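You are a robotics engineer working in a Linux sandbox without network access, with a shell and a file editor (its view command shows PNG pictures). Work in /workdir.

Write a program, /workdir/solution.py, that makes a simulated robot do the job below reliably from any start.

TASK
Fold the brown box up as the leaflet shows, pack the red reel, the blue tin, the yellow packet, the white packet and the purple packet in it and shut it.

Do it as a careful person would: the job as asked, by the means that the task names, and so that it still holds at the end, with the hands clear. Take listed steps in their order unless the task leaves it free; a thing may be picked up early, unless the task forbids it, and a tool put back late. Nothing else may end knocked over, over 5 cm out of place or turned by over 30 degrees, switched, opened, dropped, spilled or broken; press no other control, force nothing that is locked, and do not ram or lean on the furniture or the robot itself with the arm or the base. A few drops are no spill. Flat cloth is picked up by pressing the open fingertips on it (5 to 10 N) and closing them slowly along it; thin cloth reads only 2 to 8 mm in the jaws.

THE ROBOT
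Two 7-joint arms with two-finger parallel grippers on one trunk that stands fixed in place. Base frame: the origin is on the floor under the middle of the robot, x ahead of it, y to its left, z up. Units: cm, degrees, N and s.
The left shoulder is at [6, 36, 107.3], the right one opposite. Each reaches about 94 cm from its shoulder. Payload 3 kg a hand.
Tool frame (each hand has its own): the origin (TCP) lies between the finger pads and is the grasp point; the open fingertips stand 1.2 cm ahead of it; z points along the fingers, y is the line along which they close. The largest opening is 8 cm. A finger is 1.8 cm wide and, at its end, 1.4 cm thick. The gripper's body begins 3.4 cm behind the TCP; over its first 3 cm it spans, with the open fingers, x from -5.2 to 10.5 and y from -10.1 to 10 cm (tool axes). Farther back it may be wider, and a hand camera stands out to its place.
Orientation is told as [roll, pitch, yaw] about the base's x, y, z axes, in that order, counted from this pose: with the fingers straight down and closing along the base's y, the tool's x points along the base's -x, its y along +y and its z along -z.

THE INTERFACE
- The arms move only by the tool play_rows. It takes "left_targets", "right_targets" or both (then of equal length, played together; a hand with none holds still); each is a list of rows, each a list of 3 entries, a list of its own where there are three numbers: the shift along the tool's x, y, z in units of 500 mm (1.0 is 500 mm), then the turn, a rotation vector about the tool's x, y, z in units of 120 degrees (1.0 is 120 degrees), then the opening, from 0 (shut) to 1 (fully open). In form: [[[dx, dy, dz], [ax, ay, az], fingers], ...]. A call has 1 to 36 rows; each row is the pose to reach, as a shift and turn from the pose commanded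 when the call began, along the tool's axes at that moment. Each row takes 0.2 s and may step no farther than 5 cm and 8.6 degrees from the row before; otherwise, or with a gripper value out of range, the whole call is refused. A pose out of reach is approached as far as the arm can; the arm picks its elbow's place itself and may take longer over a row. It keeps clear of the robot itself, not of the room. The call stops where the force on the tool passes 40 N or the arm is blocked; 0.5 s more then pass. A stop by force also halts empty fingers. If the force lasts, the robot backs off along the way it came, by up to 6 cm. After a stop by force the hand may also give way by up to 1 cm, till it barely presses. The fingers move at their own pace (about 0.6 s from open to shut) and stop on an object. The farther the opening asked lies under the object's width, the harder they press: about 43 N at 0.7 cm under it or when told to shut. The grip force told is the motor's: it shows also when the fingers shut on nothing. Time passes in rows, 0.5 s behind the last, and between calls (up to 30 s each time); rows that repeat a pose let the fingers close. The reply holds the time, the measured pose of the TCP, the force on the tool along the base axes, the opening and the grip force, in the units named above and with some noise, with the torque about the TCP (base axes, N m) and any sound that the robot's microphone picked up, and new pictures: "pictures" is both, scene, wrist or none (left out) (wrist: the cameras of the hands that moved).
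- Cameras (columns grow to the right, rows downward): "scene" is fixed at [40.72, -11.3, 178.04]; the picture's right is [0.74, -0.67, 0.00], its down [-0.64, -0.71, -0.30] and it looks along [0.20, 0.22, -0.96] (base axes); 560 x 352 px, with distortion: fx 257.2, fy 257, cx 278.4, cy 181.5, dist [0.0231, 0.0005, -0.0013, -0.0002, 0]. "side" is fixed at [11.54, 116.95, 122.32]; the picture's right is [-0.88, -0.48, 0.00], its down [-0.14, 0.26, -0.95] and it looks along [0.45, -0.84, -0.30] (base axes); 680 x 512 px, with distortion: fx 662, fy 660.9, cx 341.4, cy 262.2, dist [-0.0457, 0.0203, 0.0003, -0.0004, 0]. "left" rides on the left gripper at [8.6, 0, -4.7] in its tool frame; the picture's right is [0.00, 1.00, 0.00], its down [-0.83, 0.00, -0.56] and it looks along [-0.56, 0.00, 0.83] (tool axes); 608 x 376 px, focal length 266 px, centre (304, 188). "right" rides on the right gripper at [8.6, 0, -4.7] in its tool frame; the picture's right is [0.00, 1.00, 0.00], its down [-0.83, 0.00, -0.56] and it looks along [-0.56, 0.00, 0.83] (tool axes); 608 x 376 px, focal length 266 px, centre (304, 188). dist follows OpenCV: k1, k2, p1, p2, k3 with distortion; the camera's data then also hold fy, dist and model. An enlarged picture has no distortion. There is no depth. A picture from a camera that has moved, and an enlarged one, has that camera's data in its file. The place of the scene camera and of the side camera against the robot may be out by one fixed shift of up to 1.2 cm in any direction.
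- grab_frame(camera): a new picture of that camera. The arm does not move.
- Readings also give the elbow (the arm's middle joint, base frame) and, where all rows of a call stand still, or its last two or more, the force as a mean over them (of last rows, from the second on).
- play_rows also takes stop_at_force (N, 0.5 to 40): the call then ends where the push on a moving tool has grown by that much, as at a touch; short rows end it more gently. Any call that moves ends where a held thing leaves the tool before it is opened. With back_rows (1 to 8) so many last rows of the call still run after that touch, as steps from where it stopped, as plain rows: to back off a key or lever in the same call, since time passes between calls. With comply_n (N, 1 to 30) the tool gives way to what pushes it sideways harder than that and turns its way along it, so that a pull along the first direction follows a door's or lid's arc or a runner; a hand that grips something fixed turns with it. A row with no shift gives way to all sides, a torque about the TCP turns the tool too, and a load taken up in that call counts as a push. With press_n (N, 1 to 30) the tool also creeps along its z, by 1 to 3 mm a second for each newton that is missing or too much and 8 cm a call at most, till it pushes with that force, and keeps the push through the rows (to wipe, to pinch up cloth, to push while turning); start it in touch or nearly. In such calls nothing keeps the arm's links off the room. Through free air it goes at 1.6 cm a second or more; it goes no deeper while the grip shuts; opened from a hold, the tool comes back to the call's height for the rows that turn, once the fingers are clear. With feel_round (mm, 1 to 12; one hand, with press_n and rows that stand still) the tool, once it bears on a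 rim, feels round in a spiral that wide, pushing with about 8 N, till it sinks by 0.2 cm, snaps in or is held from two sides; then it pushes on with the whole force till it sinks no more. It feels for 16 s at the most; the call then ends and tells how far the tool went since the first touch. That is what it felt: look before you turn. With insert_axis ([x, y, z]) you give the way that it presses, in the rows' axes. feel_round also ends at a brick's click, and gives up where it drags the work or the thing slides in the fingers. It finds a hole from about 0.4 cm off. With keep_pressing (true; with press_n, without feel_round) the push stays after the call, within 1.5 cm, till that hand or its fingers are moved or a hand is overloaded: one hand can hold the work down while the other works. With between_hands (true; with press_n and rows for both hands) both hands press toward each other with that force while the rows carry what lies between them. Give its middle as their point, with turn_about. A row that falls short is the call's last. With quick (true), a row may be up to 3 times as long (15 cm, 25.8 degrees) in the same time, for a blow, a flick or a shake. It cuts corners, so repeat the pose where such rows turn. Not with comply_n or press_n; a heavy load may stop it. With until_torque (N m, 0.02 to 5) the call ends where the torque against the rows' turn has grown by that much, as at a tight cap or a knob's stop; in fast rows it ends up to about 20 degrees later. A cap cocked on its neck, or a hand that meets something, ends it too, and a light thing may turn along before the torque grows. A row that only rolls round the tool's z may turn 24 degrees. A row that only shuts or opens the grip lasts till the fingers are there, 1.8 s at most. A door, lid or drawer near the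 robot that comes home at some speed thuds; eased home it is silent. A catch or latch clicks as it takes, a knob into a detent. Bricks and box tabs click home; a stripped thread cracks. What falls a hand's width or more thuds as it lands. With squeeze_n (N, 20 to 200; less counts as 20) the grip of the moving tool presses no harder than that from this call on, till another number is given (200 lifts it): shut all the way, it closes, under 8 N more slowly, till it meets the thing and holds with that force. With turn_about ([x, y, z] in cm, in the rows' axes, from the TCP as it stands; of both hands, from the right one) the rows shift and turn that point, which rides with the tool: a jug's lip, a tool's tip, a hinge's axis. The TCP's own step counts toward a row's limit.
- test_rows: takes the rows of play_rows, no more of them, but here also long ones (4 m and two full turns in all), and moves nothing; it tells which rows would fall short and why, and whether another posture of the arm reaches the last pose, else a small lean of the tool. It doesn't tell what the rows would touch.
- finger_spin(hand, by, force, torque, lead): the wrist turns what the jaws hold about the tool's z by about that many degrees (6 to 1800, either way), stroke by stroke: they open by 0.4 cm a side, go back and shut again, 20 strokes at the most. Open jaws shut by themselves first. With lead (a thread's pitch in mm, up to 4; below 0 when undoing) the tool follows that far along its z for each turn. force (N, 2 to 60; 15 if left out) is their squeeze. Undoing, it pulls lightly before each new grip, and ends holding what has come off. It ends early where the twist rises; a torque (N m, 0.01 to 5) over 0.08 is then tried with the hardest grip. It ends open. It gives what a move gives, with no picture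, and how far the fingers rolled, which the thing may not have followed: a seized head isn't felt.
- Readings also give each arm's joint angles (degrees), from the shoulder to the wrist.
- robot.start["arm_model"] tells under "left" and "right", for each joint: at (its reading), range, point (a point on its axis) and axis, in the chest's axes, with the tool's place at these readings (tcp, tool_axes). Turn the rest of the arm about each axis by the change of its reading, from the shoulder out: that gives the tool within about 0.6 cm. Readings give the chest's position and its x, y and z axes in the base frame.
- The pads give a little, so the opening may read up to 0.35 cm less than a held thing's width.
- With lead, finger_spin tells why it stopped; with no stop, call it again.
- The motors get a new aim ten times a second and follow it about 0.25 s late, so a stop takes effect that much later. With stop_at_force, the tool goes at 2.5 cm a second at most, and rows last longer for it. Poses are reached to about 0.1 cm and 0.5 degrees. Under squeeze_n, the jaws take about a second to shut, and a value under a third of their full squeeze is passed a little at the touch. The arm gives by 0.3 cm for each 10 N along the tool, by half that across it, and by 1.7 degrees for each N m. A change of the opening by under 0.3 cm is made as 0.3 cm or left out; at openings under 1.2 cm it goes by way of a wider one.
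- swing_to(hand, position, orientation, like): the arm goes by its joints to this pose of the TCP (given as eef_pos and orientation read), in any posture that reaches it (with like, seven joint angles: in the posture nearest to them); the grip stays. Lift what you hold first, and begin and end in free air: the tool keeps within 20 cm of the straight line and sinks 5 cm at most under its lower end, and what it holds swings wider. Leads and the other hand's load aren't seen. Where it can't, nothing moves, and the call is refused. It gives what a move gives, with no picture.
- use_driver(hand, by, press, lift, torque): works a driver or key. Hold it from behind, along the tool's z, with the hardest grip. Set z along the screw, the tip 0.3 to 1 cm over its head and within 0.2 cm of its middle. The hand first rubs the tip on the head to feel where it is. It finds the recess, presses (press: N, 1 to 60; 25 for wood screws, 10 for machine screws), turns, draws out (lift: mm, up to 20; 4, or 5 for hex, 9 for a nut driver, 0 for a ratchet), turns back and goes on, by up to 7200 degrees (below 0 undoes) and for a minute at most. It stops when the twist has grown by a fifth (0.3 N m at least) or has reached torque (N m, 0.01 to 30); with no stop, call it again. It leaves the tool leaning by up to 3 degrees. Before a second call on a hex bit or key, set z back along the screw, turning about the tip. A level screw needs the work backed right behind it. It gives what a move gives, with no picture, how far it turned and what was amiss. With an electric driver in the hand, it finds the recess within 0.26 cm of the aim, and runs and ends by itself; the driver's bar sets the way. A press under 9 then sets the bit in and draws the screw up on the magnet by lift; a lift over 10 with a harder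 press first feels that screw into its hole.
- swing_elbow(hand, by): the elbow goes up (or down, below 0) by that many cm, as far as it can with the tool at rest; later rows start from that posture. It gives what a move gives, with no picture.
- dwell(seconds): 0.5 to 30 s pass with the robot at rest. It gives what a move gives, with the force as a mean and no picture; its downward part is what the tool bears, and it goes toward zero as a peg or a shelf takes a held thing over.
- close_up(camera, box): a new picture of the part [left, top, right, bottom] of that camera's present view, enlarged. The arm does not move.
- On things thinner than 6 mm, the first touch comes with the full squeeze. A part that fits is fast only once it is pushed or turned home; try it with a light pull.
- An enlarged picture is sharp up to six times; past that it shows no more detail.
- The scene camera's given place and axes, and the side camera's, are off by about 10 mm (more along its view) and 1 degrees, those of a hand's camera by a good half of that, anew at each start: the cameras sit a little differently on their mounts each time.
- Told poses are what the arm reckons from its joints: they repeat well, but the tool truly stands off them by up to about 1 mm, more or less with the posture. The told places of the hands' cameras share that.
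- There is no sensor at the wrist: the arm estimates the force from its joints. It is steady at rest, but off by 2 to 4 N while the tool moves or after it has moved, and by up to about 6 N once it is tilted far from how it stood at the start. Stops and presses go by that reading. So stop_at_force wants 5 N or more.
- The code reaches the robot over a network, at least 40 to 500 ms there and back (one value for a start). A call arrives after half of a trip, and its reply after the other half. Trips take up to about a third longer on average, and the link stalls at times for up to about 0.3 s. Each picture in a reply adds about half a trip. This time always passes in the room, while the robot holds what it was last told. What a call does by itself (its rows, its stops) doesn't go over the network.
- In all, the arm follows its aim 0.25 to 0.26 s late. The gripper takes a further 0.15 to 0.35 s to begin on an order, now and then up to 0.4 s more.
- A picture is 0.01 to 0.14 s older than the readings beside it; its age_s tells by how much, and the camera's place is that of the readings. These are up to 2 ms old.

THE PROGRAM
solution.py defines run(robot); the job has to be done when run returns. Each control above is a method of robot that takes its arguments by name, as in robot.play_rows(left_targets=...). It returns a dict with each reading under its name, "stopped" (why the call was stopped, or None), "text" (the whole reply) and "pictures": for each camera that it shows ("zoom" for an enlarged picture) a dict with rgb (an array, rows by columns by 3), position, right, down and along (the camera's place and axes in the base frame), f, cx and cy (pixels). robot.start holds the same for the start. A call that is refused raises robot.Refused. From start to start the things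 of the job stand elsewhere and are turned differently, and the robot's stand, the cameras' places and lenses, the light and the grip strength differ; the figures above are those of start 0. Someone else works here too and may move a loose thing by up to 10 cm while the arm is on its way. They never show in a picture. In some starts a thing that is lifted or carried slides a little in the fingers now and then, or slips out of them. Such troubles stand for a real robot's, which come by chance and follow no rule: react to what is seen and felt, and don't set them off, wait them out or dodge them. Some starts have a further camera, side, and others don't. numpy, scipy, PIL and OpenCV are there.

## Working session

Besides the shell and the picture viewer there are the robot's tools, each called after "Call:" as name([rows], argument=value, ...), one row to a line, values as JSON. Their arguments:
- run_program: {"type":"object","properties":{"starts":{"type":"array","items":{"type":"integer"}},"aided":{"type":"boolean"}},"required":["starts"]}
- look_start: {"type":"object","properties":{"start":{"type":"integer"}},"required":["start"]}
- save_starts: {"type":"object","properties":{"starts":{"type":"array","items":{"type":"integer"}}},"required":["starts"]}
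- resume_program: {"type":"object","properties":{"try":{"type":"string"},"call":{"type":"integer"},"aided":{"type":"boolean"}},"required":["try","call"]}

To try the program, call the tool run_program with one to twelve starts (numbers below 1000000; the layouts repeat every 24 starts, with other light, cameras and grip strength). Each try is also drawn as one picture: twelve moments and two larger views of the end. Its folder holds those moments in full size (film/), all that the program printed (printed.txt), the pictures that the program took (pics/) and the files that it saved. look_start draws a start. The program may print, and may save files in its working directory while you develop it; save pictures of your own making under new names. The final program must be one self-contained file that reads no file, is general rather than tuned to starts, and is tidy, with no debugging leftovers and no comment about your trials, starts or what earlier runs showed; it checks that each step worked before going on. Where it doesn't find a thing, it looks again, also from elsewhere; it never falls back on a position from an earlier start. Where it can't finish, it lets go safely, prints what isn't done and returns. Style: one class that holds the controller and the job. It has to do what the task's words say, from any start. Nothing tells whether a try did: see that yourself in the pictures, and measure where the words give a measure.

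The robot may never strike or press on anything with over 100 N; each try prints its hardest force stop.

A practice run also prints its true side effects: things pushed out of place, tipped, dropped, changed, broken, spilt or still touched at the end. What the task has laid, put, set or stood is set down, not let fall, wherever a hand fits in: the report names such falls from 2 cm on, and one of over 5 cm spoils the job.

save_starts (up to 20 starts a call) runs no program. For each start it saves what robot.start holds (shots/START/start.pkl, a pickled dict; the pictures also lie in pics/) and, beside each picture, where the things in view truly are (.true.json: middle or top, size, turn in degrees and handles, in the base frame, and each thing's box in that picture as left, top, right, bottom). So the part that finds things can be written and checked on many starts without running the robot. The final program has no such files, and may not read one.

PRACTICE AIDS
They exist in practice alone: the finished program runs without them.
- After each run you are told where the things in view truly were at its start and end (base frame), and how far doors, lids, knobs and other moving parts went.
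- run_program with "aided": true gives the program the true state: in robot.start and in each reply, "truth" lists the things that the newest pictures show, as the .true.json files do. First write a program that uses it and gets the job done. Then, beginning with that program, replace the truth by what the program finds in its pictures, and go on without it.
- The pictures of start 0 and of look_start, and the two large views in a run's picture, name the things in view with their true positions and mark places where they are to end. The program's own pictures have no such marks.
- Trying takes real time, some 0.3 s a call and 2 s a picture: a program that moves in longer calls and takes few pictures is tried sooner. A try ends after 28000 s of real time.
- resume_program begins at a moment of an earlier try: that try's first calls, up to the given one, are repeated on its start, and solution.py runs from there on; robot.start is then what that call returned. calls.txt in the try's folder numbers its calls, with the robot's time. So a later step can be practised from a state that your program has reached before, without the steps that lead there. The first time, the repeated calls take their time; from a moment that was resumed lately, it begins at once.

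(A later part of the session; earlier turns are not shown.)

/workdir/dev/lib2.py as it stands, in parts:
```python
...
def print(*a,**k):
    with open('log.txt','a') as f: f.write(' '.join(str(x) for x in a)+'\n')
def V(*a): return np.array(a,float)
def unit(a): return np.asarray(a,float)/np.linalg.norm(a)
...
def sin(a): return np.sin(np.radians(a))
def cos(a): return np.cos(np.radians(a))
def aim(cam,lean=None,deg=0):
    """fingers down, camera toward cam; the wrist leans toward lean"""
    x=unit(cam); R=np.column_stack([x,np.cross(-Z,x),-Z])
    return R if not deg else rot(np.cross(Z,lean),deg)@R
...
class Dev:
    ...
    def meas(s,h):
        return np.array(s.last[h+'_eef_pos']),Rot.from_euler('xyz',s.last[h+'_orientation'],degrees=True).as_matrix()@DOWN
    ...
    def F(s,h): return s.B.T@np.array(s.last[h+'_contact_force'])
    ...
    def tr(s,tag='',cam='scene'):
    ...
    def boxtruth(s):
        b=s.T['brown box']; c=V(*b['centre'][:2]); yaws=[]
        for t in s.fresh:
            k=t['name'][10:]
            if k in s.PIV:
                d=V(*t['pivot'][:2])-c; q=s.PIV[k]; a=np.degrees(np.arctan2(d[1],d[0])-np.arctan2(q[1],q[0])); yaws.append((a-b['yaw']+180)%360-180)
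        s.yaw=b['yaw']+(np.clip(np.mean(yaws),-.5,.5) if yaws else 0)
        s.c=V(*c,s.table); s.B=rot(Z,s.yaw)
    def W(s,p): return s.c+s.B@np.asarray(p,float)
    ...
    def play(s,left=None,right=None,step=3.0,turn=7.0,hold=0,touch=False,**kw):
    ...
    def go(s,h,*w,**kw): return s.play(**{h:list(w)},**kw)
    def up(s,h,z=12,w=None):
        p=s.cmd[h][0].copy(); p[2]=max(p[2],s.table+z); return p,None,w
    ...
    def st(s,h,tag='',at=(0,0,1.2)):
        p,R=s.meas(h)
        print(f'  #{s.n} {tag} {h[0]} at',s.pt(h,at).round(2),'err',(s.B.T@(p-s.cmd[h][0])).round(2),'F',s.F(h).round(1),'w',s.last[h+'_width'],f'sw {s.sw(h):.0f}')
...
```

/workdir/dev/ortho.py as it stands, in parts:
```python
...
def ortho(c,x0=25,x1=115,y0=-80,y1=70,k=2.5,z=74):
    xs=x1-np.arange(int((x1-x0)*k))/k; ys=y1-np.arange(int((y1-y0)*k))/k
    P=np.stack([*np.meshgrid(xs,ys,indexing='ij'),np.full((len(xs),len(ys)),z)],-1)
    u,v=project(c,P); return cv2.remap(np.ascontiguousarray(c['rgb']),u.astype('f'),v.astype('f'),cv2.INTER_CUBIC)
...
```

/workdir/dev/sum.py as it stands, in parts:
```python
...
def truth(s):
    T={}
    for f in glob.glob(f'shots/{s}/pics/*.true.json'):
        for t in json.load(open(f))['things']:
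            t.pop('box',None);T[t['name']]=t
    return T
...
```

View /tmp/a.png

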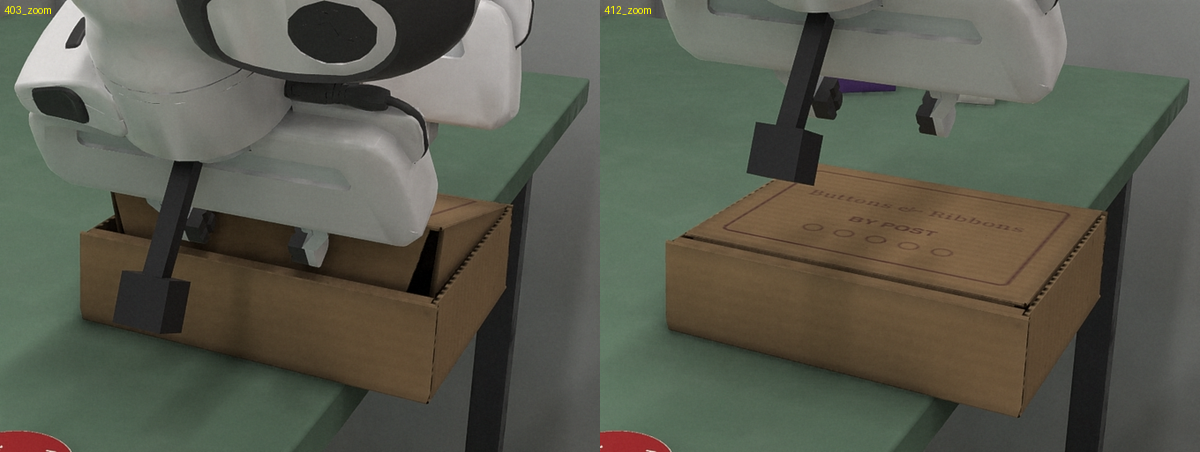

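```bash
cd /workdir && cat dev/sum.py dev/ortho.py dev/tile.py; python3 - <<'E'
import sys; sys.path.insert(0,'dev')
import json,glob,pickle
t=json.load(open(glob.glob('shots/7/pics/*scene.true.json')[0]))
print(type(t), t.keys() if isinstance(t,dict) else len(t))
L=t if isinstance(t,list) else t.get('things')
for x in L[:4]: print(x)
s=pickle.load(open('shots/7/start.pkl','rb')); print(s.keys()); print({k:v for k,v in s['pictures']['scene'].items() if k!='rgb'}); print({k:v for k,v in s['pictures']['left'].items() if k!='rgb'})
E
nproc; ls runs/004_start0/pics
```

```text
import pickle,json,sys,glob
import numpy as np
def truth(s):
    T={}
    for f in glob.glob(f'shots/{s}/pics/*.true.json'):
        for t in json.load(open(f))['things']:
            t.pop('box',None);T[t['name']]=t
    return T
if __name__=='__main__':
  for s in range(24):
    d=pickle.load(open(f'shots/{s}/start.pkl','rb'))
    T=truth(s)
    print('==',s,list(d['pictures']),d['left_eef_pos'],d['right_eef_pos'],d['chest position'],d['pictures']['scene']['position'])
    for n,t in T.items():
        if 'size' in t: print('   ',n,t.get('centre',t.get('top')),t['size'],t['yaw'])
    print('   ',[n[10:] for n in T if 'size' not in T[n]])
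import pickle,sys,numpy as np,cv2
sys.path.insert(0,'dev')
def project(c,P):
    d=P-np.asarray(c['position']); z=d@np.asarray(c['along']); x=d@np.asarray(c['right'])/z; y=d@np.asarray(c['down'])/z
    if c.get('dist') is not None:
        k1,k2,p1,p2,k3=c['dist']; r=x*x+y*y; g=1+k1*r+k2*r*r+k3*r**3
        x,y=x*g+2*p1*x*y+p2*(r+2*x*x),y*g+p1*(r+2*y*y)+2*p2*x*y
    return c['cx']+c['f']*x,c['cy']+c.get('fy',c['f'])*y
def ortho(c,x0=25,x1=115,y0=-80,y1=70,k=2.5,z=74):
    xs=x1-np.arange(int((x1-x0)*k))/k; ys=y1-np.arange(int((y1-y0)*k))/k
    P=np.stack([*np.meshgrid(xs,ys,indexing='ij'),np.full((len(xs),len(ys)),z)],-1)
    u,v=project(c,P); return cv2.remap(np.ascontiguousarray(c['rgb']),u.astype('f'),v.astype('f'),cv2.INTER_CUBIC)
if __name__=='__main__':
    ims=[]
    for s in range(24):
        d=pickle.load(open(f'shots/{s}/start.pkl','rb')); o=ortho(d['pictures']['scene']).copy()
        for x in(45,88): cv2.line(o,(0,int((115-x)*2.5)),(374,int((115-x)*2.5)),(255,255,0),1)
        cv2.line(o,(175,0),(175,225),(255,255,0),1)
        cv2.putText(o,f"{s}{' S' if 'side' in d['pictures'] else ''}",(3,15),0,.5,(255,0,255),2); ims.append(o)
    cv2.imwrite('/tmp/o.png',np.vstack([np.hstack(ims[i:i+4]) for i in range(0,24,4)])[...,::-1])
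import sys,glob
from PIL import Image,ImageDraw
out=sys.argv[1]; n=int(sys.argv[2]); w=int(sys.argv[3]); fs=sys.argv[4:]
ims=[Image.open(f).convert('RGB') for f in fs]
ims=[i.resize((w,int(i.height*w/i.width)),Image.LANCZOS) for i in ims]
h=max(i.height for i in ims)
W=Image.new('RGB',(w*n,h*((len(ims)+n-1)//n)))
for k,(i,f) in enumerate(zip(ims,fs)):
    ImageDraw.Draw(i).text((4,4),f.split('/')[-1][:-4],fill='yellow'); W.paste(i,(w*(k%n),h*(k//n)))
W.save(out)
<class 'dict'> dict_keys(['time_s', 'things'])
{'name': 'brown box', 'centre': [68.6, -15.7, 74.1], 'size': [20.3, 17.3, 0.3], 'yaw': 7.0, 'tilt': 0, 'foot_top_z': [74.0, 74.3], 'box': [287, 171, 339, 215]}
{'name': 'red reel', 'centre': [52.6, 21.6, 74.9], 'size': [5.2, 5.2, 1.9], 'yaw': 175.0, 'tilt': 0, 'foot_top_z': [74.0, 75.9], 'box': [274, 95, 287, 109]}
{'name': 'brown box inside', 'top': [68.6, -15.5, 74.3], 'size': [17.6, 13.6], 'yaw': 7.0}
{'name': 'blue tin', 'centre': [67.1, 29.2, 74.9], 'size': [5.3, 5.3, 1.9], 'yaw': 21.0, 'tilt': 0, 'foot_top_z': [74.0, 75.9], 'box': [310, 81, 322, 94]}
dict_keys(['stopped', 'text', 't', 'left_eef_pos', 'left_orientation', 'left_contact_force', 'left_wrist_torque', 'left_width', 'left_finger_force', 'left_joint angles', 'left_elbow', 'right_eef_pos', 'right_orientation', 'right_contact_force', 'right_wrist_torque', 'right_width', 'right_finger_force', 'right_joint angles', 'right_elbow', 'chest position', 'chest axes', 'pictures', 'arm_model'])
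{'position': array([ 56.  , -28.6 , 185.24]), 'right': array([0.9963, 0.0858, 0.    ]), 'down': array([ 0.0849, -0.9854, -0.1476]), 'along': array([-0.0127,  0.147 , -0.989 ]), 'f': 277.0, 'cx': 278.4, 'cy': 181.5, 'fy': 276.8, 'dist': array([ 0.0231,  0.0005, -0.0013, -0.0002,  0.    ]), 'model': 'radial', 'age_s': 0.11}
{'position': array([ 50.1 ,  19.46, 105.61]), 'right': array([-0.0011,  1.    , -0.0017]), 'down': array([0.8273, 0.0019, 0.5618]), 'along': array([ 5.618e-01, -8.000e-04, -8.273e-01]), 'f': 266.2, 'cx': 304.0, 'cy': 188.0, 'age_s': 0.041}
2
000_left.json
000_left.png
000_right.json
000_right.png
000_scene.json
000_scene.png
000_side.json
000_side.png
001_zoom.json
001_zoom.png
002_zoom.json
002_zoom.png
003_zoom.json
003_zoom.png
004_zoom.json
004_zoom.png
006_zoom.json
006_zoom.png
007_zoom.json
007_zoom.png
008_zoom.json
008_zoom.png
009_zoom.json
009_zoom.png
```

```bash
cd /workdir && python3 - <<'E'
import sys; sys.path.insert(0,'dev')
from sum import truth
import pickle,numpy as np,cv2
from ortho import ortho
ims=[]
for s in range(24):
    T=truth(s); d=pickle.load(open(f'shots/{s}/start.pkl','rb'))
    b=T['brown box']
    print(s,b['centre'][:2],b['yaw'],b['size'][:2],*[f"{n[0]}{tuple(round(v) for v in T[n]['centre'][:2])}/{T[n]['yaw']:.0f}" if n in T else n+'?' for n in('red reel','blue tin','yellow packet','white packet','purple packet')],'L',np.round(d['left_eef_pos']).astype(int).tolist(),'R',np.round(d['right_eef_pos']).astype(int).tolist(),d['chest position'][2])
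    o=ortho(d['pictures']['scene'],x0=10,x1=120,y0=-80,y1=70,k=1.7).copy(); cv2.putText(o,str(s),(3,15),0,.5,(255,0,255),2); ims.append(o)
cv2.imwrite('/tmp/o.png',np.vstack([np.hstack(ims[i:i+6]) for i in range(0,24,6)])[...,::-1])
E
```

```text
0 [69.6, 10.1] 175.0 [20.3, 17.3] r(63, 38)/107 b(69, 47)/-63 y(90, 45)/-4 w(72, -34)/98 p(60, -32)/20 L [57, 33, 104] R [41, -6, 108] 107.3
1 [69.3, -9.6] -171.0 [20.3, 17.3] r(75, 31)/-60 b(57, 19)/160 y(74, 19)/111 w(61, -52)/4 p(79, -61)/29 L [60, 15, 102] R [61, -32, 100] 107.28
2 [65.5, -5.1] 163.0 [20.3, 17.3] r(54, 26)/-163 b(71, 38)/32 y(86, 16)/38 w(71, -46)/-75 p(57, -49)/76 L [60, 26, 99] R [58, -35, 103] 107.31
3 [62.9, 11.7] 154.0 [20.3, 17.3] r(63, 50)/-84 b(53, 37)/-113 y(84, 42)/-116 w(68, -45)/16 p(68, -24)/-171 L [49, 30, 106] R [68, -15, 100] 107.29
4 [64.2, 3.2] 161.0 [20.3, 17.3] r(56, 26)/90 b(67, 38)/-33 y(92, 36)/-98 w(79, -37)/-37 p(70, -41)/125 L [35, 66, 100] R [59, -26, 102] 107.29
5 [62.3, -7.5] -164.0 [20.3, 17.3] r(76, 19)/-156 b(85, 23)/-127 y(54, 34)/17 w(74, -57)/-136 p(61, -57)/-104 L [55, 11, 101] R [58, -37, 100] 107.29
6 [68.2, 1.3] -164.0 [20.3, 17.3] r(60, 30)/-17 b(69, 34)/-117 y(85, 23)/-50 w(82, -37)/180 p(74, -44)/-171 L [64, 28, 102] R [50, -16, 99] 107.3
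7 [68.6, -15.7] 7.0 [20.3, 17.3] r(53, 22)/175 b(67, 29)/21 y(54, 30)/-96 w(69, -43)/116 p(76, -53)/46 L [59, 20, 101] R [52, -31, 100] 107.3
8 [61.9, 3.7] -153.0 [20.3, 17.3] r(61, 33)/-113 b(72, 31)/172 y(80, 28)/117 w(54, -22)/-155 p(59, -38)/-49 L [48, 31, 107] R [60, -19, 99] 107.31
9 [66.5, 3.1] 153.0 [20.3, 17.3] r(77, 35)/-82 b(93, 43)/72 y(64, 35)/-116 w(91, -40)/-73 p(65, -38)/-97 L [35, 67, 100] R [63, -21, 104] 107.29
10 [62.7, 7.9] 167.0 [20.3, 17.3] r(83, 37)/-134 b(65, 39)/79 y(60, 51)/111 w(59, -44)/-60 p(80, -14)/-37 L [48, 34, 104] R [51, -9, 103] 107.31
11 [64.5, 11.7] 176.0 [20.3, 17.3] r(71, 39)/61 b(51, 50)/-101 y(85, 42)/101 w(73, -29)/-129 p(55, -42)/6 L [54, 29, 98] R [41, -6, 106] 107.31
12 [64.2, 13.2] -165.0 [20.3, 17.3] r(84, 26)/49 b(78, 42)/65 y(64, 41)/60 w(76, -33)/137 p(67, -47)/-180 L [33, 68, 98] R [50, -19, 101] 107.29
13 [67.5, -7.8] 161.0 [20.3, 17.3] r(56, 31)/-145 b(66, 26)/-126 y(83, 19)/-12 w(70, -48)/-119 p(93, -42)/47 L [52, 15, 108] R [56, -34, 101] 107.29
14 [69.7, -9.3] 173.0 [20.3, 17.3] r(65, 31)/42 b(82, 16)/-44 y(60, 16)/-123 w(87, -50)/76 p(67, -53)/-62 L [54, 17, 99] R [33, -68, 98] 107.3
15 [65.9, -1.0] 148.0 [20.3, 17.3] r(68, 27)/-121 b(79, 25)/-71 y(79, 36)/6 w(63, -50)/-152 p(61, -41)/161 L [55, 22, 100] R [49, -26, 103] 107.31
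16 [61.7, -1.4] -164.0 [20.3, 17.3] r(84, 20)/142 b(71, 31)/9 y(60, 28)/-92 w(65, -42)/35 p(50, -34)/-146 L [51, 25, 107] R [47, -25, 101] 107.3
17 [61.7, -2.9] -163.0 [20.3, 17.3] r(67, 25)/-155 b(72, 39)/89 y(78, 24)/-87 w(52, -46)/-110 p(61, -60)/172 L [49, 21, 103] R [54, -31, 107] 107.31
18 [62.7, -2.3] 174.0 [20.3, 17.3] r(55, 32)/101 b(82, 18)/138 y(86, 5)/-98 w(64, -46)/-78 p(75, -43)/38 L [61, 14, 101] R [60, -25, 101] 107.28
19 [68.7, 11.1] -173.0 [20.3, 17.3] r(79, 48)/-12 b(56, 37)/103 y(76, 37)/-162 w(64, -32)/27 p(76, -37)/115 L [60, 36, 104] R [57, -19, 100] 107.29
20 [66.7, 13.3] 167.0 [20.3, 17.3] r(63, 49)/116 b(89, 33)/-5 y(73, 39)/140 w(60, -29)/-32 p(75, -35)/-86 L [48, 38, 99] R [60, -16, 105] 107.31
21 [67.0, -5.5] 163.0 [20.3, 17.3] r(55, 26)/51 b(64, 41)/-53 y(71, 26)/125 w(88, -50)/175 p(85, -37)/-93 L [51, 26, 102] R [54, -31, 106] 107.3
22 [67.5, -12.2] -168.0 [20.3, 17.3] r(78, 18)/175 b(63, 27)/33 y(87, 18)/137 w(61, -57)/-155 p(91, -62)/32 L [55, 11, 103] R [49, -30, 106] 107.28
23 [61.7, -8.9] -172.0 [20.3, 17.3] r(67, 26)/8 b(58, 16)/78 y(79, 10)/-65 w(54, -54)/-151 p(82, -48)/34 L [68, 12, 100] R [51, -38, 102] 107.29
```

View /tmp/o.png

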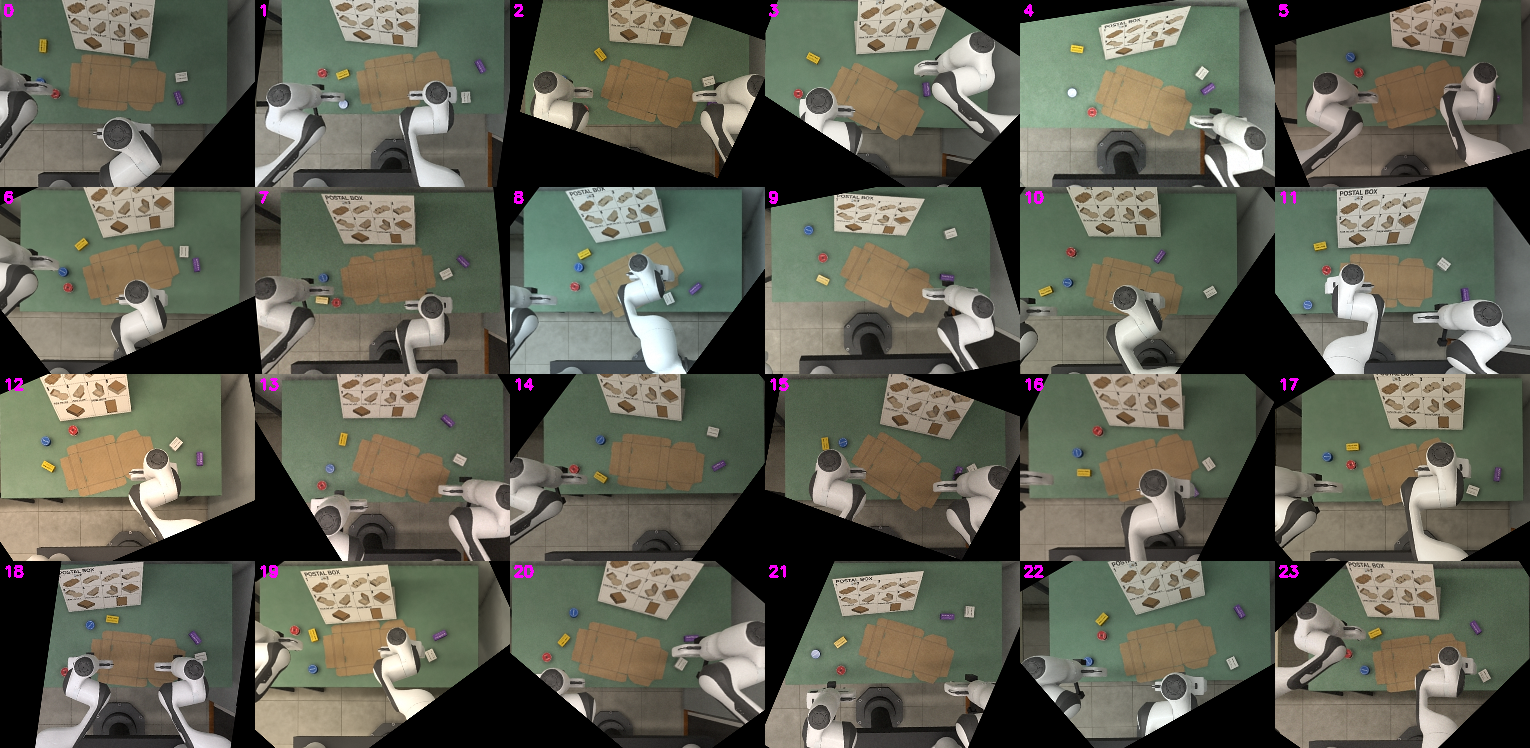

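```bash
cd /workdir
cat > dev/e22.py <<'E'
import pickle
def view(T,az,e,D):
    u=V(cos(az),sin(az),0); R=aim(u,u,e-34); cam=T+D*(sin(e)*u+cos(e)*Z)
    return cam-R@V(8.6,0,-4.7),R,8
def main(d):
    d.edge=40; out={'views':[],'start':d.r.start['pictures']['scene']}
    d.play([(V(34,58,102),aim(V(-1,-.6,0)),8)],[(V(34,-58,102),aim(V(-1,.6,0)),8)],step=4,turn=8)
    r=d.tr('scene'); out['scene']=r['pictures']['scene']; d.boxtruth(); out['T']=dict(d.T); out['yaw']=d.yaw
    m=d.W([0,7,0])
    for az,e,D in((90,34,42),(135,15,36),(45,42,40),(90,14,30)):
        u=V(cos(az),sin(az),0)
        d.play([view(m+10*u,az,e,D)],[view(m-10*u,az+180,e,D)],step=4,turn=8)
        for h in('left','right'):
            r=d.r.grab_frame(camera=h); out['views'].append((h,d.meas(h),r['pictures'][h])); d.st(h,az)
    pickle.dump(out,open('data.pkl','wb'))
    d.play([(V(40,50,102),aim(V(-1,0,0)),0)],[(V(40,-50,102),aim(V(-1,0,0)),0)],step=4,turn=8)
    for n in('red reel','blue tin','yellow packet','white packet','purple packet'):
        c=V(*d.T[n]['centre']); h='left' if c[1]>0 else 'right'; sh=V(6,36 if c[1]>0 else -36,c[2]); u=unit(sh-c); D=np.linalg.norm(sh-c)
        if D<78: continue
        lean=np.clip((D-76)*2.6,0,33); R=aim(u,u,lean); top=c+Z*d.T[n]['size'][2]/2; at=R@V(.9 if lean>2 else 0,0,1.2)
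        d.go(h,(top+8*Z-at,R,0),(top+1*Z-at,R,0)); F0=d.F(h)
        d.go(h,(top-.35*Z-at,R,0),step=.3,hold=1); print(n,c,'D',round(D),'lean',round(lean),'F',(d.F(h)-F0).round(1),'tip',(d.meas(h)[0]+at-top).round(2))
        d.go(h,(top-.35*Z-at+7*u,R,0),step=.6,hold=1); print('  F',(d.F(h)-F0).round(1))
        d.go(h,d.up(h,12),(V(40,50*np.sign(c[1]),102),aim(-X),0)); d.tr(); print('  moved',((V(*d.T[n]['centre'])-c)@u).round(1),d.T[n]['yaw'])
E
cat dev/lib2.py dev/e22.py > solution.py; python3 - <<'E'
import pickle
print([pickle.load(open(f'/workdir/shots/{s}/start.pkl','rb'))['pictures']['scene']['position'].round().astype(int).tolist() for s in range(24)])
E
```

```text
[[41, -11, 178], [59, -28, 188], [49, 2, 185], [41, 24, 182], [81, 25, 196], [40, -18, 190], [42, -23, 176], [56, -29, 185], [36, -42, 209], [82, 23, 196], [45, -23, 185], [38, 34, 183], [32, -15, 193], [64, 6, 182], [40, -42, 189], [43, 10, 181], [42, -35, 173], [40, -34, 184], [66, 4, 216], [30, -28, 210], [47, 28, 178], [78, 10, 189], [49, -36, 186], [29, -46, 209]]
```

Call:
run_program(starts=[22,9,4,8,12,7], aided=true)

```text
start 22: the program ran to its end; ended at 16 s after 10 calls; force stops 0; side effects: none; picture: runs/045_start22/film.png
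truly, at the start (base frame, cm): brown box middle [67.5, -12.2, 74.1], turned -168.0 degrees; red reel middle [77.7, 18.5, 74.9], turned 175.0 degrees; brown box inside top [67.6, -12.4, 74.3], turned -168.0 degrees; blue tin middle [62.8, 26.7, 74.9], turned 33.0 degrees; yellow packet middle [87.2, 18.4, 74.9], turned 137.0 degrees; white packet middle [60.9, -56.9, 74.8], turned -155.0 degrees; purple packet middle [90.9, -61.5, 74.9], turned 32.0 degrees; brown box inner wall middle [64.0, 4.6, 74.1], turned to -0.0 degrees (shut 90.0, open 0.0); brown box wall top middle [64.6, 1.8, 74.1], turned to -0.0 degrees (shut 90.0, open 0.0); brown box right front ear middle [52.7, -3.9, 74.1], turned to -0.0 degrees (shut 90.0, open 0.0); brown box front wall middle [65.2, -1.1, 74.1], turned to -0.0 degrees (shut 90.0, open 0.0); brown box right back ear middle [57.3, -25.9, 74.1], turned to 0.0 degrees (shut 90.0, open 0.0); brown box right lid wing middle [60.7, -36.6, 74.1], turned to 0.0 degrees (shut 90.0, open 0.0); brown box right side middle [55.0, -14.9, 74.1], turned to 0.0 degrees (shut 90.0, open 0.0); brown box left front ear middle [77.8, 1.4, 74.1], turned to -0.0 degrees (shut 90.0, open 0.0); brown box back wall middle [69.9, -23.3, 74.1], turned to -0.0 degrees (shut 90.0, open 0.0)
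truly, at the end (base frame, cm): brown box middle [67.5, -12.2, 74.1], turned -168.0 degrees; red reel middle [77.7, 18.5, 74.9], turned 175.0 degrees; brown box inside top [67.6, -12.4, 74.3], turned -168.0 degrees; blue tin middle [62.8, 26.7, 74.9], turned 33.0 degrees; yellow packet middle [87.2, 18.4, 74.9], turned 137.0 degrees; white packet middle [60.9, -56.9, 74.8], turned -155.0 degrees; purple packet middle [90.9, -61.5, 74.9], turned 32.0 degrees; brown box lid middle [72.1, -33.9, 74.1], turned to 0.0 degrees (shut 90.0, open 0.0); brown box left lid wing middle [83.7, -31.8, 74.1], turned to 0.0 degrees (shut 90.0, open 0.0); brown box front wall middle [65.2, -1.1, 74.1], turned to -0.0 degrees (shut 90.0, open 0.0); brown box back wall middle [69.9, -23.3, 74.1], turned to -0.0 degrees (shut 90.0, open 0.0); brown box right front ear middle [52.7, -3.9, 74.1], turned to -0.0 degrees (shut 90.0, open 0.0); brown box right side middle [55.0, -14.9, 74.1], turned to 0.0 degrees (shut 90.0, open 0.0); brown box left back ear middle [82.4, -20.6, 74.1], turned to 0.0 degrees (shut 90.0, open 0.0); brown box wall top middle [64.6, 1.8, 74.1], turned to -0.0 degrees (shut 90.0, open 0.0); brown box inner wall middle [64.0, 4.6, 74.1], turned to -0.0 degrees (shut 90.0, open 0.0)
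truly, parts that move: brown box inner wall turns from 90 (shut) to 0 (open) degrees: -0 at the start, -0 to -0 on the way, -0 at the end; brown box wall top turns from 90 (shut) to 0 (open) degrees: -0 at the start, -0 to -0 on the way, -0 at the end; brown box right front ear turns from 90 (shut) to 0 (open) degrees: -0 at the start, -0 to -0 on the way, -0 at the end; brown box front wall turns from 90 (shut) to 0 (open) degrees: -0 at the start, -0 to -0 on the way, -0 at the end; brown box right back ear turns from 90 (shut) to 0 (open) degrees: 0 at the start, 0 to 0 on the way, 0 at the end; brown box right lid wing turns from 90 (shut) to 0 (open) degrees: 0 at the start, 0 to 0 on the way, 0 at the end; brown box right side turns from 90 (shut) to 0 (open) degrees: 0 at the start, 0 to 0 on the way, 0 at the end; brown box left front ear turns from 90 (shut) to 0 (open) degrees: -0 at the start, -0 to -0 on the way, -0 at the end

start 9: the program ran to its end; ended at 17 s after 10 calls; force stops 0; side effects: none; picture: runs/045_start9/film.png
truly, at the start (base frame, cm): brown box middle [66.5, 3.1, 74.1], turned 153.0 degrees; red reel middle [76.9, 34.7, 74.9], turned -82.0 degrees; brown box inside top [66.4, 2.9, 74.3], turned 153.0 degrees; blue tin middle [93.0, 42.9, 74.9], turned 72.0 degrees; yellow packet middle [64.1, 34.8, 74.9], turned -116.0 degrees; white packet middle [90.7, -40.4, 74.8], turned -73.0 degrees; purple packet middle [64.8, -38.2, 74.9], turned -97.0 degrees; brown box left lid wing middle [66.8, -22.3, 74.1], turned to 0.0 degrees (shut 90.0, open 0.0); brown box lid middle [56.5, -16.6, 74.1], turned to -0.0 degrees (shut 90.0, open 0.0); brown box lid flap middle [51.8, -25.9, 74.1], turned to 0.0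 degrees (shut 90.0, open 0.0); brown box left back ear middle [72.8, -12.7, 74.1], turned to 0.0 degrees (shut 90.0, open 0.0); brown box back wall middle [61.3, -7.0, 74.1], turned to -0.0 degrees (shut 90.0, open 0.0); brown box right lid wing middle [45.8, -11.6, 74.1], turned to 0.0 degrees (shut 90.0, open 0.0); brown box right back ear middle [50.0, -1.1, 74.1], turned to 0.0 degrees (shut 90.0, open 0.0); brown box left side middle [77.9, -2.7, 74.1], turned to 0.0 degrees (shut 90.0, open 0.0); brown box right side middle [55.0, 8.9, 74.1], turned to 0.0 degrees (shut 90.0, open 0.0)
truly, at the end (base frame, cm): brown box middle [66.5, 3.1, 74.1], turned 153.0 degrees; red reel middle [76.9, 34.7, 74.9], turned -82.0 degrees; brown box inside top [66.4, 2.9, 74.3], turned 153.0 degrees; blue tin middle [93.0, 42.9, 74.9], turned 72.0 degrees; yellow packet middle [64.1, 34.8, 74.9], turned -116.0 degrees; white packet middle [90.7, -40.4, 74.8], turned -73.0 degrees; purple packet middle [64.8, -38.2, 74.9], turned -97.0 degrees; brown box left back ear middle [72.8, -12.7, 74.1], turned to 0.0 degrees (shut 90.0, open 0.0); brown box right side middle [55.0, 8.9, 74.1], turned to 0.0 degrees (shut 90.0, open 0.0); brown box right back ear middle [50.0, -1.1, 74.1], turned to 0.0 degrees (shut 90.0, open 0.0); brown box left lid wing middle [66.8, -22.3, 74.1], turned to 0.0 degrees (shut 90.0, open 0.0); brown box left side middle [77.9, -2.7, 74.1], turned to 0.0 degrees (shut 90.0, open 0.0); brown box back wall middle [61.3, -7.0, 74.1], turned to -0.0 degrees (shut 90.0, open 0.0); brown box right front ear middle [60.1, 18.9, 74.1], turned to -0.0 degrees (shut 90.0, open 0.0); brown box lid middle [56.5, -16.6, 74.1], turned to -0.0 degrees (shut 90.0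, open 0.0); brown box front wall middle [71.6, 13.2, 74.1], turned to -0.0 degrees (shut 90.0, open 0.0)
truly, parts that move: brown box left lid wing turns from 90 (shut) to 0 (open) degrees: 0 at the start, 0 to 0 on the way, 0 at the end; brown box lid turns from 90 (shut) to 0 (open) degrees: -0 at the start, -0 to -0 on the way, -0 at the end; brown box lid flap turns from 90 (shut) to 0 (open) degrees: 0 at the start, 0 to 0 on the way, 0 at the end; brown box left back ear turns from 90 (shut) to 0 (open) degrees: 0 at the start, 0 to 0 on the way, 0 at the end; brown box back wall turns from 90 (shut) to 0 (open) degrees: -0 at the start, -0 to -0 on the way, -0 at the end; brown box right lid wing turns from 90 (shut) to 0 (open) degrees: 0 at the start, 0 to 0 on the way, 0 at the end; brown box right back ear turns from 90 (shut) to 0 (open) degrees: 0 at the start, 0 to 0 on the way, 0 at the end; brown box left side turns from 90 (shut) to 0 (open) degrees: 0 at the start, 0 to 0 on the way, 0 at the end

start 4: the program ran to its end; ended at 14 s after 10 calls; force stops 0; side effects: none; picture: runs/045_start4/film.png
truly, at the start (base frame, cm): brown box middle [64.2, 3.2, 74.1], turned 161.0 degrees; red reel middle [55.6, 26.5, 74.9], turned 90.0 degrees; brown box inside top [64.2, 3.1, 74.3], turned 161.0 degrees; blue tin middle [66.7, 38.0, 74.9], turned -33.0 degrees; yellow packet middle [91.8, 35.5, 74.9], turned -98.0 degrees; white packet middle [78.7, -37.1, 74.8], turned -37.0 degrees; purple packet middle [69.5, -40.8, 74.9], turned 125.0 degrees; brown box lid flap middle [53.6, -27.5, 74.1], turned to 0.0 degrees (shut 90.0, open 0.0); brown box lid middle [57.0, -17.7, 74.1], turned to 0.0 degrees (shut 90.0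, open 0.0); brown box left lid wing middle [68.0, -21.9, 74.1], turned to 0.0 degrees (shut 90.0, open 0.0); brown box right lid wing middle [45.8, -14.1, 74.1], turned to 0.0 degrees (shut 90.0, open 0.0); brown box back wall middle [60.5, -7.5, 74.1], turned to -0.0 degrees (shut 90.0, open 0.0); brown box left back ear middle [72.6, -11.6, 74.1], turned to 0.0 degrees (shut 90.0, open 0.0); brown box right back ear middle [48.5, -3.2, 74.1], turned to 0.0 degrees (shut 90.0, open 0.0); brown box left side middle [76.3, -1.0, 74.1], turned to 0.0 degrees (shut 90.0, open 0.0); brown box right side middle [52.1, 7.4, 74.1], turned to 0.0 degrees (shut 90.0, open 0.0)
truly, at the end (base frame, cm): brown box middle [64.2, 3.2, 74.1], turned 161.0 degrees; red reel middle [55.6, 26.5, 74.9], turned 90.0 degrees; brown box inside top [64.2, 3.1, 74.3], turned 161.0 degrees; blue tin middle [66.7, 38.0, 74.9], turned -33.0 degrees; yellow packet middle [91.8, 35.5, 74.9], turned -98.0 degrees; white packet middle [78.7, -37.1, 74.8], turned -37.0 degrees; purple packet middle [69.5, -40.8, 74.9], turned 125.0 degrees; brown box right side middle [52.1, 7.4, 74.1], turned to 0.0 degrees (shut 90.0, open 0.0); brown box left back ear middle [72.6, -11.6, 74.1], turned to 0.0 degrees (shut 90.0, open 0.0); brown box left lid wing middle [68.0, -21.9, 74.1], turned to 0.0 degrees (shut 90.0, open 0.0); brown box right back ear middle [48.5, -3.2, 74.1], turned to 0.0 degrees (shut 90.0, open 0.0); brown box back wall middle [60.5, -7.5, 74.1], turned to -0.0 degrees (shut 90.0, open 0.0); brown box right front ear middle [55.8, 18.1, 74.1], turned to -0.0 degrees (shut 90.0, open 0.0); brown box left side middle [76.3, -1.0, 74.1], turned to 0.0 degrees (shut 90.0, open 0.0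); brown box lid middle [57.0, -17.7, 74.1], turned to 0.0 degrees (shut 90.0, open 0.0); brown box front wall middle [68.0, 13.9, 74.1], turned to -0.0 degrees (shut 90.0, open 0.0)
truly, parts that move: brown box lid flap turns from 90 (shut) to 0 (open) degrees: 0 at the start, 0 to 0 on the way, 0 at the end; brown box lid turns from 90 (shut) to 0 (open) degrees: 0 at the start, 0 to 0 on the way, 0 at the end; brown box left lid wing turns from 90 (shut) to 0 (open) degrees: 0 at the start, 0 to 0 on the way, 0 at the end; brown box right lid wing turns from 90 (shut) to 0 (open) degrees: 0 at the start, 0 to 0 on the way, 0 at the end; brown box back wall turns from 90 (shut) to 0 (open) degrees: -0 at the start, -0 to -0 on the way, -0 at the end; brown box left back ear turns from 90 (shut) to 0 (open) degrees: 0 at the start, 0 to 0 on the way, 0 at the end; brown box right back ear turns from 90 (shut) to 0 (open) degrees: 0 at the start, 0 to 0 on the way, 0 at the end; brown box left side turns from 90 (shut) to 0 (open) degrees: 0 at the start, 0 to 0 on the way, 0 at the end

start 8: the program ran to its end; ended at 16 s after 10 calls; force stops 0; side effects: none; picture: runs/045_start8/film.png
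truly, at the start (base frame, cm): brown box middle [61.9, 3.7, 74.1], turned -153.0 degrees; red reel middle [60.6, 33.4, 74.9], turned -113.0 degrees; brown box inside top [62.0, 3.5, 74.3], turned -153.0 degrees; blue tin middle [72.0, 31.1, 74.9], turned 172.0 degrees; yellow packet middle [79.8, 27.7, 74.9], turned 117.0 degrees; white packet middle [53.6, -22.0, 74.8], turned -155.0 degrees; purple packet middle [59.4, -37.6, 74.9], turned -49.0 degrees; brown box right lid wing middle [61.5, -21.7, 74.1], turned to 0.0 degrees (shut 90.0, open 0.0); brown box right back ear middle [55.5, -12.1, 74.1], turned to 0.0 degrees (shut 90.0, open 0.0); brown box lid middle [71.8, -16.1, 74.1], turned to 0.0 degrees (shut 90.0, open 0.0); brown box back wall middle [67.0, -6.4, 74.1], turned to -0.0 degrees (shut 90.0, open 0.0); brown box lid flap middle [76.5, -25.3, 74.1], turned to 0.0 degrees (shut 90.0, open 0.0); brown box right side middle [50.4, -2.1, 74.1], turned to 0.0 degrees (shut 90.0, open 0.0); brown box left lid wing middle [82.5, -11.1, 74.1], turned to 0.0 degrees (shut 90.0, open 0.0); brown box inner wall middle [54.1, 19.1, 74.1], turned to -0.0 degrees (shut 90.0, open 0.0); brown box left back ear middle [78.4, -0.6, 74.1], turned to 0.0 degrees (shut 90.0, open 0.0)
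truly, at the end (base frame, cm): brown box middle [61.9, 3.7, 74.1], turned -153.0 degrees; red reel middle [60.6, 33.4, 74.9], turned -113.0 degrees; brown box inside top [62.0, 3.5, 74.3], turned -153.0 degrees; blue tin middle [72.0, 31.1, 74.9], turned 172.0 degrees; yellow packet middle [79.8, 27.7, 74.9], turned 117.0 degrees; white packet middle [53.6, -22.0, 74.8], turned -155.0 degrees; purple packet middle [59.4, -37.6, 74.9], turned -49.0 degrees; brown box lid middle [71.8, -16.1, 74.1], turned to 0.0 degrees (shut 90.0, open 0.0); brown box front wall middle [56.8, 13.8, 74.1], turned to -0.0 degrees (shut 90.0, open 0.0); brown box left lid wing middle [82.5, -11.1, 74.1], turned to 0.0 degrees (shut 90.0, open 0.0); brown box back wall middle [67.0, -6.4, 74.1], turned to -0.0 degrees (shut 90.0, open 0.0); brown box wall top middle [55.4, 16.5, 74.1], turned to -0.0 degrees (shut 90.0, open 0.0); brown box inner wall middle [54.1, 19.1, 74.1], turned to -0.0 degrees (shut 90.0, open 0.0); brown box right front ear middle [45.4, 8.0, 74.1], turned to -0.0 degrees (shut 90.0, open 0.0); brown box right side middle [50.4, -2.1, 74.1], turned to 0.0 degrees (shut 90.0, open 0.0); brown box left back ear middle [78.4, -0.6, 74.1], turned to 0.0 degrees (shut 90.0, open 0.0)
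truly, parts that move: brown box right lid wing turns from 90 (shut) to 0 (open) degrees: 0 at the start, 0 to 0 on the way, 0 at the end; brown box right back ear turns from 90 (shut) to 0 (open) degrees: 0 at the start, 0 to 0 on the way, 0 at the end; brown box lid turns from 90 (shut) to 0 (open) degrees: 0 at the start, 0 to 0 on the way, 0 at the end; brown box back wall turns from 90 (shut) to 0 (open) degrees: -0 at the start, -0 to -0 on the way, -0 at the end; brown box lid flap turns from 90 (shut) to 0 (open) degrees: 0 at the start, 0 to 0 on the way, 0 at the end; brown box right side turns from 90 (shut) to 0 (open) degrees: 0 at the start, 0 to 0 on the way, 0 at the end; brown box left lid wing turns from 90 (shut) to 0 (open) degrees: 0 at the start, 0 to 0 on the way, 0 at the end; brown box inner wall turns from 90 (shut) to 0 (open) degrees: -0 at the start, -0 to -0 on the way, -0 at the end

start 12: the program ran to its end; ended at 19 s after 13 calls; force stops 0; side effects: none; picture: runs/045_start12/film.png
truly, at the start (base frame, cm): brown box middle [64.2, 13.2, 74.1], turned -165.0 degrees; red reel middle [84.5, 26.2, 74.9], turned 49.0 degrees; brown box inside top [64.3, 13.0, 74.3], turned -165.0 degrees; blue tin middle [78.5, 42.3, 74.9], turned 65.0 degrees; yellow packet middle [63.8, 41.1, 74.9], turned 60.0 degrees; white packet middle [75.9, -33.2, 74.8], turned 137.0 degrees; purple packet middle [67.2, -46.8, 74.9], turned -180.0 degrees; brown box right lid wing middle [58.6, -11.5, 74.1], turned to 0.0 degrees (shut 90.0, open 0.0); brown box right back ear middle [54.7, -1.0, 74.1], turned to 0.0 degrees (shut 90.0, open 0.0); brown box lid flap middle [72.5, -18.2, 74.1], turned to 0.0 degrees (shut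 90.0, open 0.0); brown box lid middle [69.9, -8.2, 74.1], turned to 0.0 degrees (shut 90.0, open 0.0); brown box back wall middle [67.1, 2.3, 74.1], turned to -0.0 degrees (shut 90.0, open 0.0); brown box right side middle [51.8, 9.9, 74.1], turned to 0.0 degrees (shut 90.0, open 0.0); brown box left lid wing middle [81.3, -5.5, 74.1], turned to 0.0 degrees (shut 90.0, open 0.0)
truly, at the end (base frame, cm): brown box middle [64.2, 13.2, 74.1], turned -165.0 degrees; red reel middle [84.5, 26.2, 74.9], turned 49.0 degrees; brown box inside top [64.3, 13.0, 74.3], turned -165.0 degrees; blue tin middle [78.5, 42.3, 74.9], turned 65.0 degrees; yellow packet middle [63.8, 41.1, 74.9], turned 60.0 degrees; white packet middle [75.9, -33.2, 74.8], turned 137.0 degrees; purple packet middle [67.2, -46.8, 74.9], turned -180.0 degrees; brown box left front ear middle [73.7, 27.4, 74.1], turned to -0.0 degrees (shut 90.0, open 0.0); brown box left side middle [76.6, 16.5, 74.1], turned to 0.0 degrees (shut 90.0, open 0.0); brown box right lid wing middle [58.6, -11.5, 74.1], turned to 0.0 degrees (shut 90.0, open 0.0); leaflet middle [102.4, 14.5, 87.3], turned -83.0 degrees; brown box right back ear middle [54.7, -1.0, 74.1], turned to 0.0 degrees (shut 90.0, open 0.0); brown box left back ear middle [79.5, 5.6, 74.1], turned to 0.0 degrees (shut 90.0, open 0.0); brown box front wall middle [61.3, 24.2, 74.1], turned to -0.0 degrees (shut 90.0, open 0.0); brown box wall top middle [60.5, 27.0, 74.1], turned to -0.0 degrees (shut 90.0, open 0.0); brown box lid middle [69.9, -8.2, 74.1], turned to 0.0 degrees (shut 90.0, open 0.0)
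truly, parts that move: brown box right lid wing turns from 90 (shut) to 0 (open) degrees: 0 at the start, 0 to 0 on the way, 0 at the end; brown box right back ear turns from 90 (shut) to 0 (open) degrees: 0 at the start, 0 to 0 on the way, 0 at the end; brown box lid flap turns from 90 (shut) to 0 (open) degrees: 0 at the start, 0 to 0 on the way, 0 at the end; brown box lid turns from 90 (shut) to 0 (open) degrees: 0 at the start, 0 to 0 on the way, 0 at the end; brown box back wall turns from 90 (shut) to 0 (open) degrees: -0 at the start, -0 to -0 on the way, -0 at the end; brown box right side turns from 90 (shut) to 0 (open) degrees: 0 at the start, 0 to 0 on the way, 0 at the end; brown box left lid wing turns from 90 (shut) to 0 (open) degrees: 0 at the start, 0 to 0 on the way, 0 at the end; brown box inner wall turns from 90 (shut) to 0 (open) degrees: -0 at the start, -0 to -0 on the way, -0 at the end

start 7: the program ran to its end; ended at 19 s after 13 calls; force stops 0; side effects: none; picture: runs/045_start7/film.png
truly, at the start (base frame, cm): brown box middle [68.6, -15.7, 74.1], turned 7.0 degrees; red reel middle [52.6, 21.6, 74.9], turned 175.0 degrees; brown box inside top [68.6, -15.5, 74.3], turned 7.0 degrees; blue tin middle [67.1, 29.2, 74.9], turned 21.0 degrees; yellow packet middle [54.1, 30.0, 74.9], turned -96.0 degrees; white packet middle [69.0, -42.6, 74.8], turned 116.0 degrees; purple packet middle [76.4, -52.7, 74.9], turned 46.0 degrees; brown box left front ear middle [57.3, -28.4, 74.1], turned to -0.0 degrees (shut 90.0, open 0.0); brown box lid flap middle [64.6, 16.6, 74.1], turned to 0.0 degrees (shut 90.0, open 0.0); brown box left side middle [55.9, -17.2, 74.1], turned to 0.0 degrees (shut 90.0, open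 0.0); brown box left lid wing middle [54.2, 5.2, 74.1], turned to 0.0 degrees (shut 90.0, open 0.0); brown box lid middle [65.9, 6.3, 74.1], turned to 0.0 degrees (shut 90.0, open 0.0); brown box wall top middle [70.4, -29.9, 74.1], turned to -0.0 degrees (shut 90.0, open 0.0); brown box front wall middle [70.0, -26.9, 74.1], turned to -0.0 degrees (shut 90.0, open 0.0); brown box inner wall middle [70.7, -32.8, 74.1], turned to -0.0 degrees (shut 90.0, open 0.0); brown box right lid wing middle [77.5, 8.1, 74.1], turned to 0.0 degrees (shut 90.0, open 0.0)
truly, at the end (base frame, cm): brown box middle [68.6, -15.7, 74.1], turned 7.0 degrees; red reel middle [52.6, 21.6, 74.9], turned 175.0 degrees; brown box inside top [68.6, -15.5, 74.3], turned 7.0 degrees; blue tin middle [67.1, 29.2, 74.9], turned 21.0 degrees; yellow packet middle [54.1, 30.0, 74.9], turned -96.0 degrees; white packet middle [69.0, -42.6, 74.8], turned 116.0 degrees; purple packet middle [76.4, -52.7, 74.9], turned 46.0 degrees; brown box right lid wing middle [77.5, 8.1, 74.1], turned to 0.0 degrees (shut 90.0, open 0.0); brown box left front ear middle [57.3, -28.4, 74.1], turned to -0.0 degrees (shut 90.0, open 0.0); brown box left side middle [55.9, -17.2, 74.1], turned to 0.0 degrees (shut 90.0, open 0.0); brown box lid middle [65.9, 6.3, 74.1], turned to 0.0 degrees (shut 90.0, open 0.0); brown box right back ear middle [79.9, -2.9, 74.1], turned to 0.0 degrees (shut 90.0, open 0.0); brown box front wall middle [70.0, -26.9, 74.1], turned to -0.0 degrees (shut 90.0, open 0.0); leaflet middle [96.7, -3.7, 87.3], turned -91.0 degrees; brown box wall top middle [70.4, -29.9, 74.1], turned to -0.0 degrees (shut 90.0, open 0.0); brown box back wall middle [67.2, -4.4, 74.1], turned to -0.0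 degrees (shut 90.0, open 0.0)
truly, parts that move: brown box left front ear turns from 90 (shut) to 0 (open) degrees: -0 at the start, -0 to -0 on the way, -0 at the end; brown box lid flap turns from 90 (shut) to 0 (open) degrees: 0 at the start, 0 to 0 on the way, 0 at the end; brown box left side turns from 90 (shut) to 0 (open) degrees: 0 at the start, 0 to 0 on the way, 0 at the end; brown box left lid wing turns from 90 (shut) to 0 (open) degrees: 0 at the start, 0 to 0 on the way, 0 at the end; brown box lid turns from 90 (shut) to 0 (open) degrees: 0 at the start, 0 to 0 on the way, 0 at the end; brown box wall top turns from 90 (shut) to 0 (open) degrees: -0 at the start, -0 to -0 on the way, -0 at the end; brown box front wall turns from 90 (shut) to 0 (open) degrees: -0 at the start, -0 to -0 on the way, -0 at the end; brown box inner wall turns from 90 (shut) to 0 (open) degrees: -0 at the start, -0 to -0 on the way, -0 at the end
```

```bash
cd /workdir; for r in $(ls -d runs/*/ | sort -V | tail -6); do echo $r; grep -v '^  #.* at \|^#' $r/log.txt; done; cat runs/045*/log.txt | head -12
```

```text
runs/045_start4/
  #5 hands 0.6 apart in row 9 of 10
  #5 ! left hand out of reach, approached as far as the arm can: row 8 (row 8: the arm would meet the other arm; short by 0.4 cm and 1.0 degrees)
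TROUBLE blocked
runs/045_start7/
  #5 hands 0.6 apart in row 9 of 10
  #6 hands 0.3 apart in row 0 of 15
  #6 ! left hand out of reach, approached as far as the arm can: row 8 (row 8: the arm is stretched; short by 1.3 cm and 4.0 degrees)
TROUBLE blocked
runs/045_start8/
  #5 hands 0.6 apart in row 9 of 10
  #5 ! left hand out of reach, approached as far as the arm can: row 8 (row 8: the arm would meet the other arm; short by 1.0 cm and 3.0 degrees)
TROUBLE blocked
runs/045_start9/
  #5 hands 0.6 apart in row 9 of 10
  #5 ! left hand out of reach, approached as far as the arm can: row 8 (row 8: the arm would meet the other arm; short by 0.7 cm and 2.0 degrees)
TROUBLE blocked
runs/045_start12/
  #5 hands 0.6 apart in row 9 of 10
  #6 hands 0.3 apart in row 0 of 15
  #6 ! left hand out of reach, approached as far as the arm can: row 12 (row 12: the arm is stretched; short by 1.7 cm and 5.0 degrees)
TROUBLE blocked
runs/045_start22/
  #5 hands 0.6 apart in row 9 of 10
  #5 ! left hand out of reach, approached as far as the arm can: row 7 (row 7: the arm would meet the other arm; short by 1.1 cm and 3.0 degrees)
TROUBLE blocked
#1 start: [64.2, 13.2, 74.1] -165.0 0 
#3 scene: [64.2, 13.2, 74.1] -165.0 0 
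  #4 90 l at [ -6.44 -17.08  28.88] err [-0.   -0.05 -0.04] F [ 0.7 -0.9 -0.6] w 7.99 sw 5
  #4 90 r at [ 6.5  31.06 28.82] err [ 0.06  0.02 -0.1 ] F [-1.   0.8  1.2] w 7.99 sw -1
  #5 hands 0.6 apart in row 9 of 10
  #5 135 l at [ 6.6  -4.37 26.44] err [ 0.05 -0.02  0.05] F [ 0.9 -1.1  1.1] w 7.99 sw 7
  #5 135 r at [-6.54 18.36 26.39] err [0.02 0.01 0.  ] F [-2.8  0.2 -0.5] w 7.99 sw 21
  #6 hands 0.3 apart in row 0 of 15
  #6 ! left hand out of reach, approached as far as the arm can: row 12 (row 12: the arm is stretched; short by 1.7 cm and 5.0 degrees)
TROUBLE blocked
  #6  l at [-20.21  -6.5   25.16] err [0. 0. 0.] F [-0.1 -0.3 -0.1] w 7.99 sw 28
  #6  r at [21.96 20.58 25.14] err [0. 0. 0.] F [1.  1.4 1.6] w 7.99 sw -6
```

```bash
cd /workdir && python3 - <<'E'
s=open('dev/e22.py').read()
a=s.index("    for az,e,D in"); b=s.index("        for h in('left','right'):")
s=s[:a]+"""    for dx,dy,z,az,lean in((0,21,26,90,0),(2,22,22,60,-8),(-6,17,20,135,16),(-10,19,24,180,-18)):
        def Q(k): u=V(cos(az),k*sin(az),0); return m+V(dx,k*dy,z),aim(u,u,lean),8
        d.play([Q(1)],[Q(-1)],step=4,turn=8)
"""+s[b:]
open('dev/e22.py','w').write(s)
E
cat dev/lib2.py dev/e22.py > solution.py
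```

```text
(no output)
```

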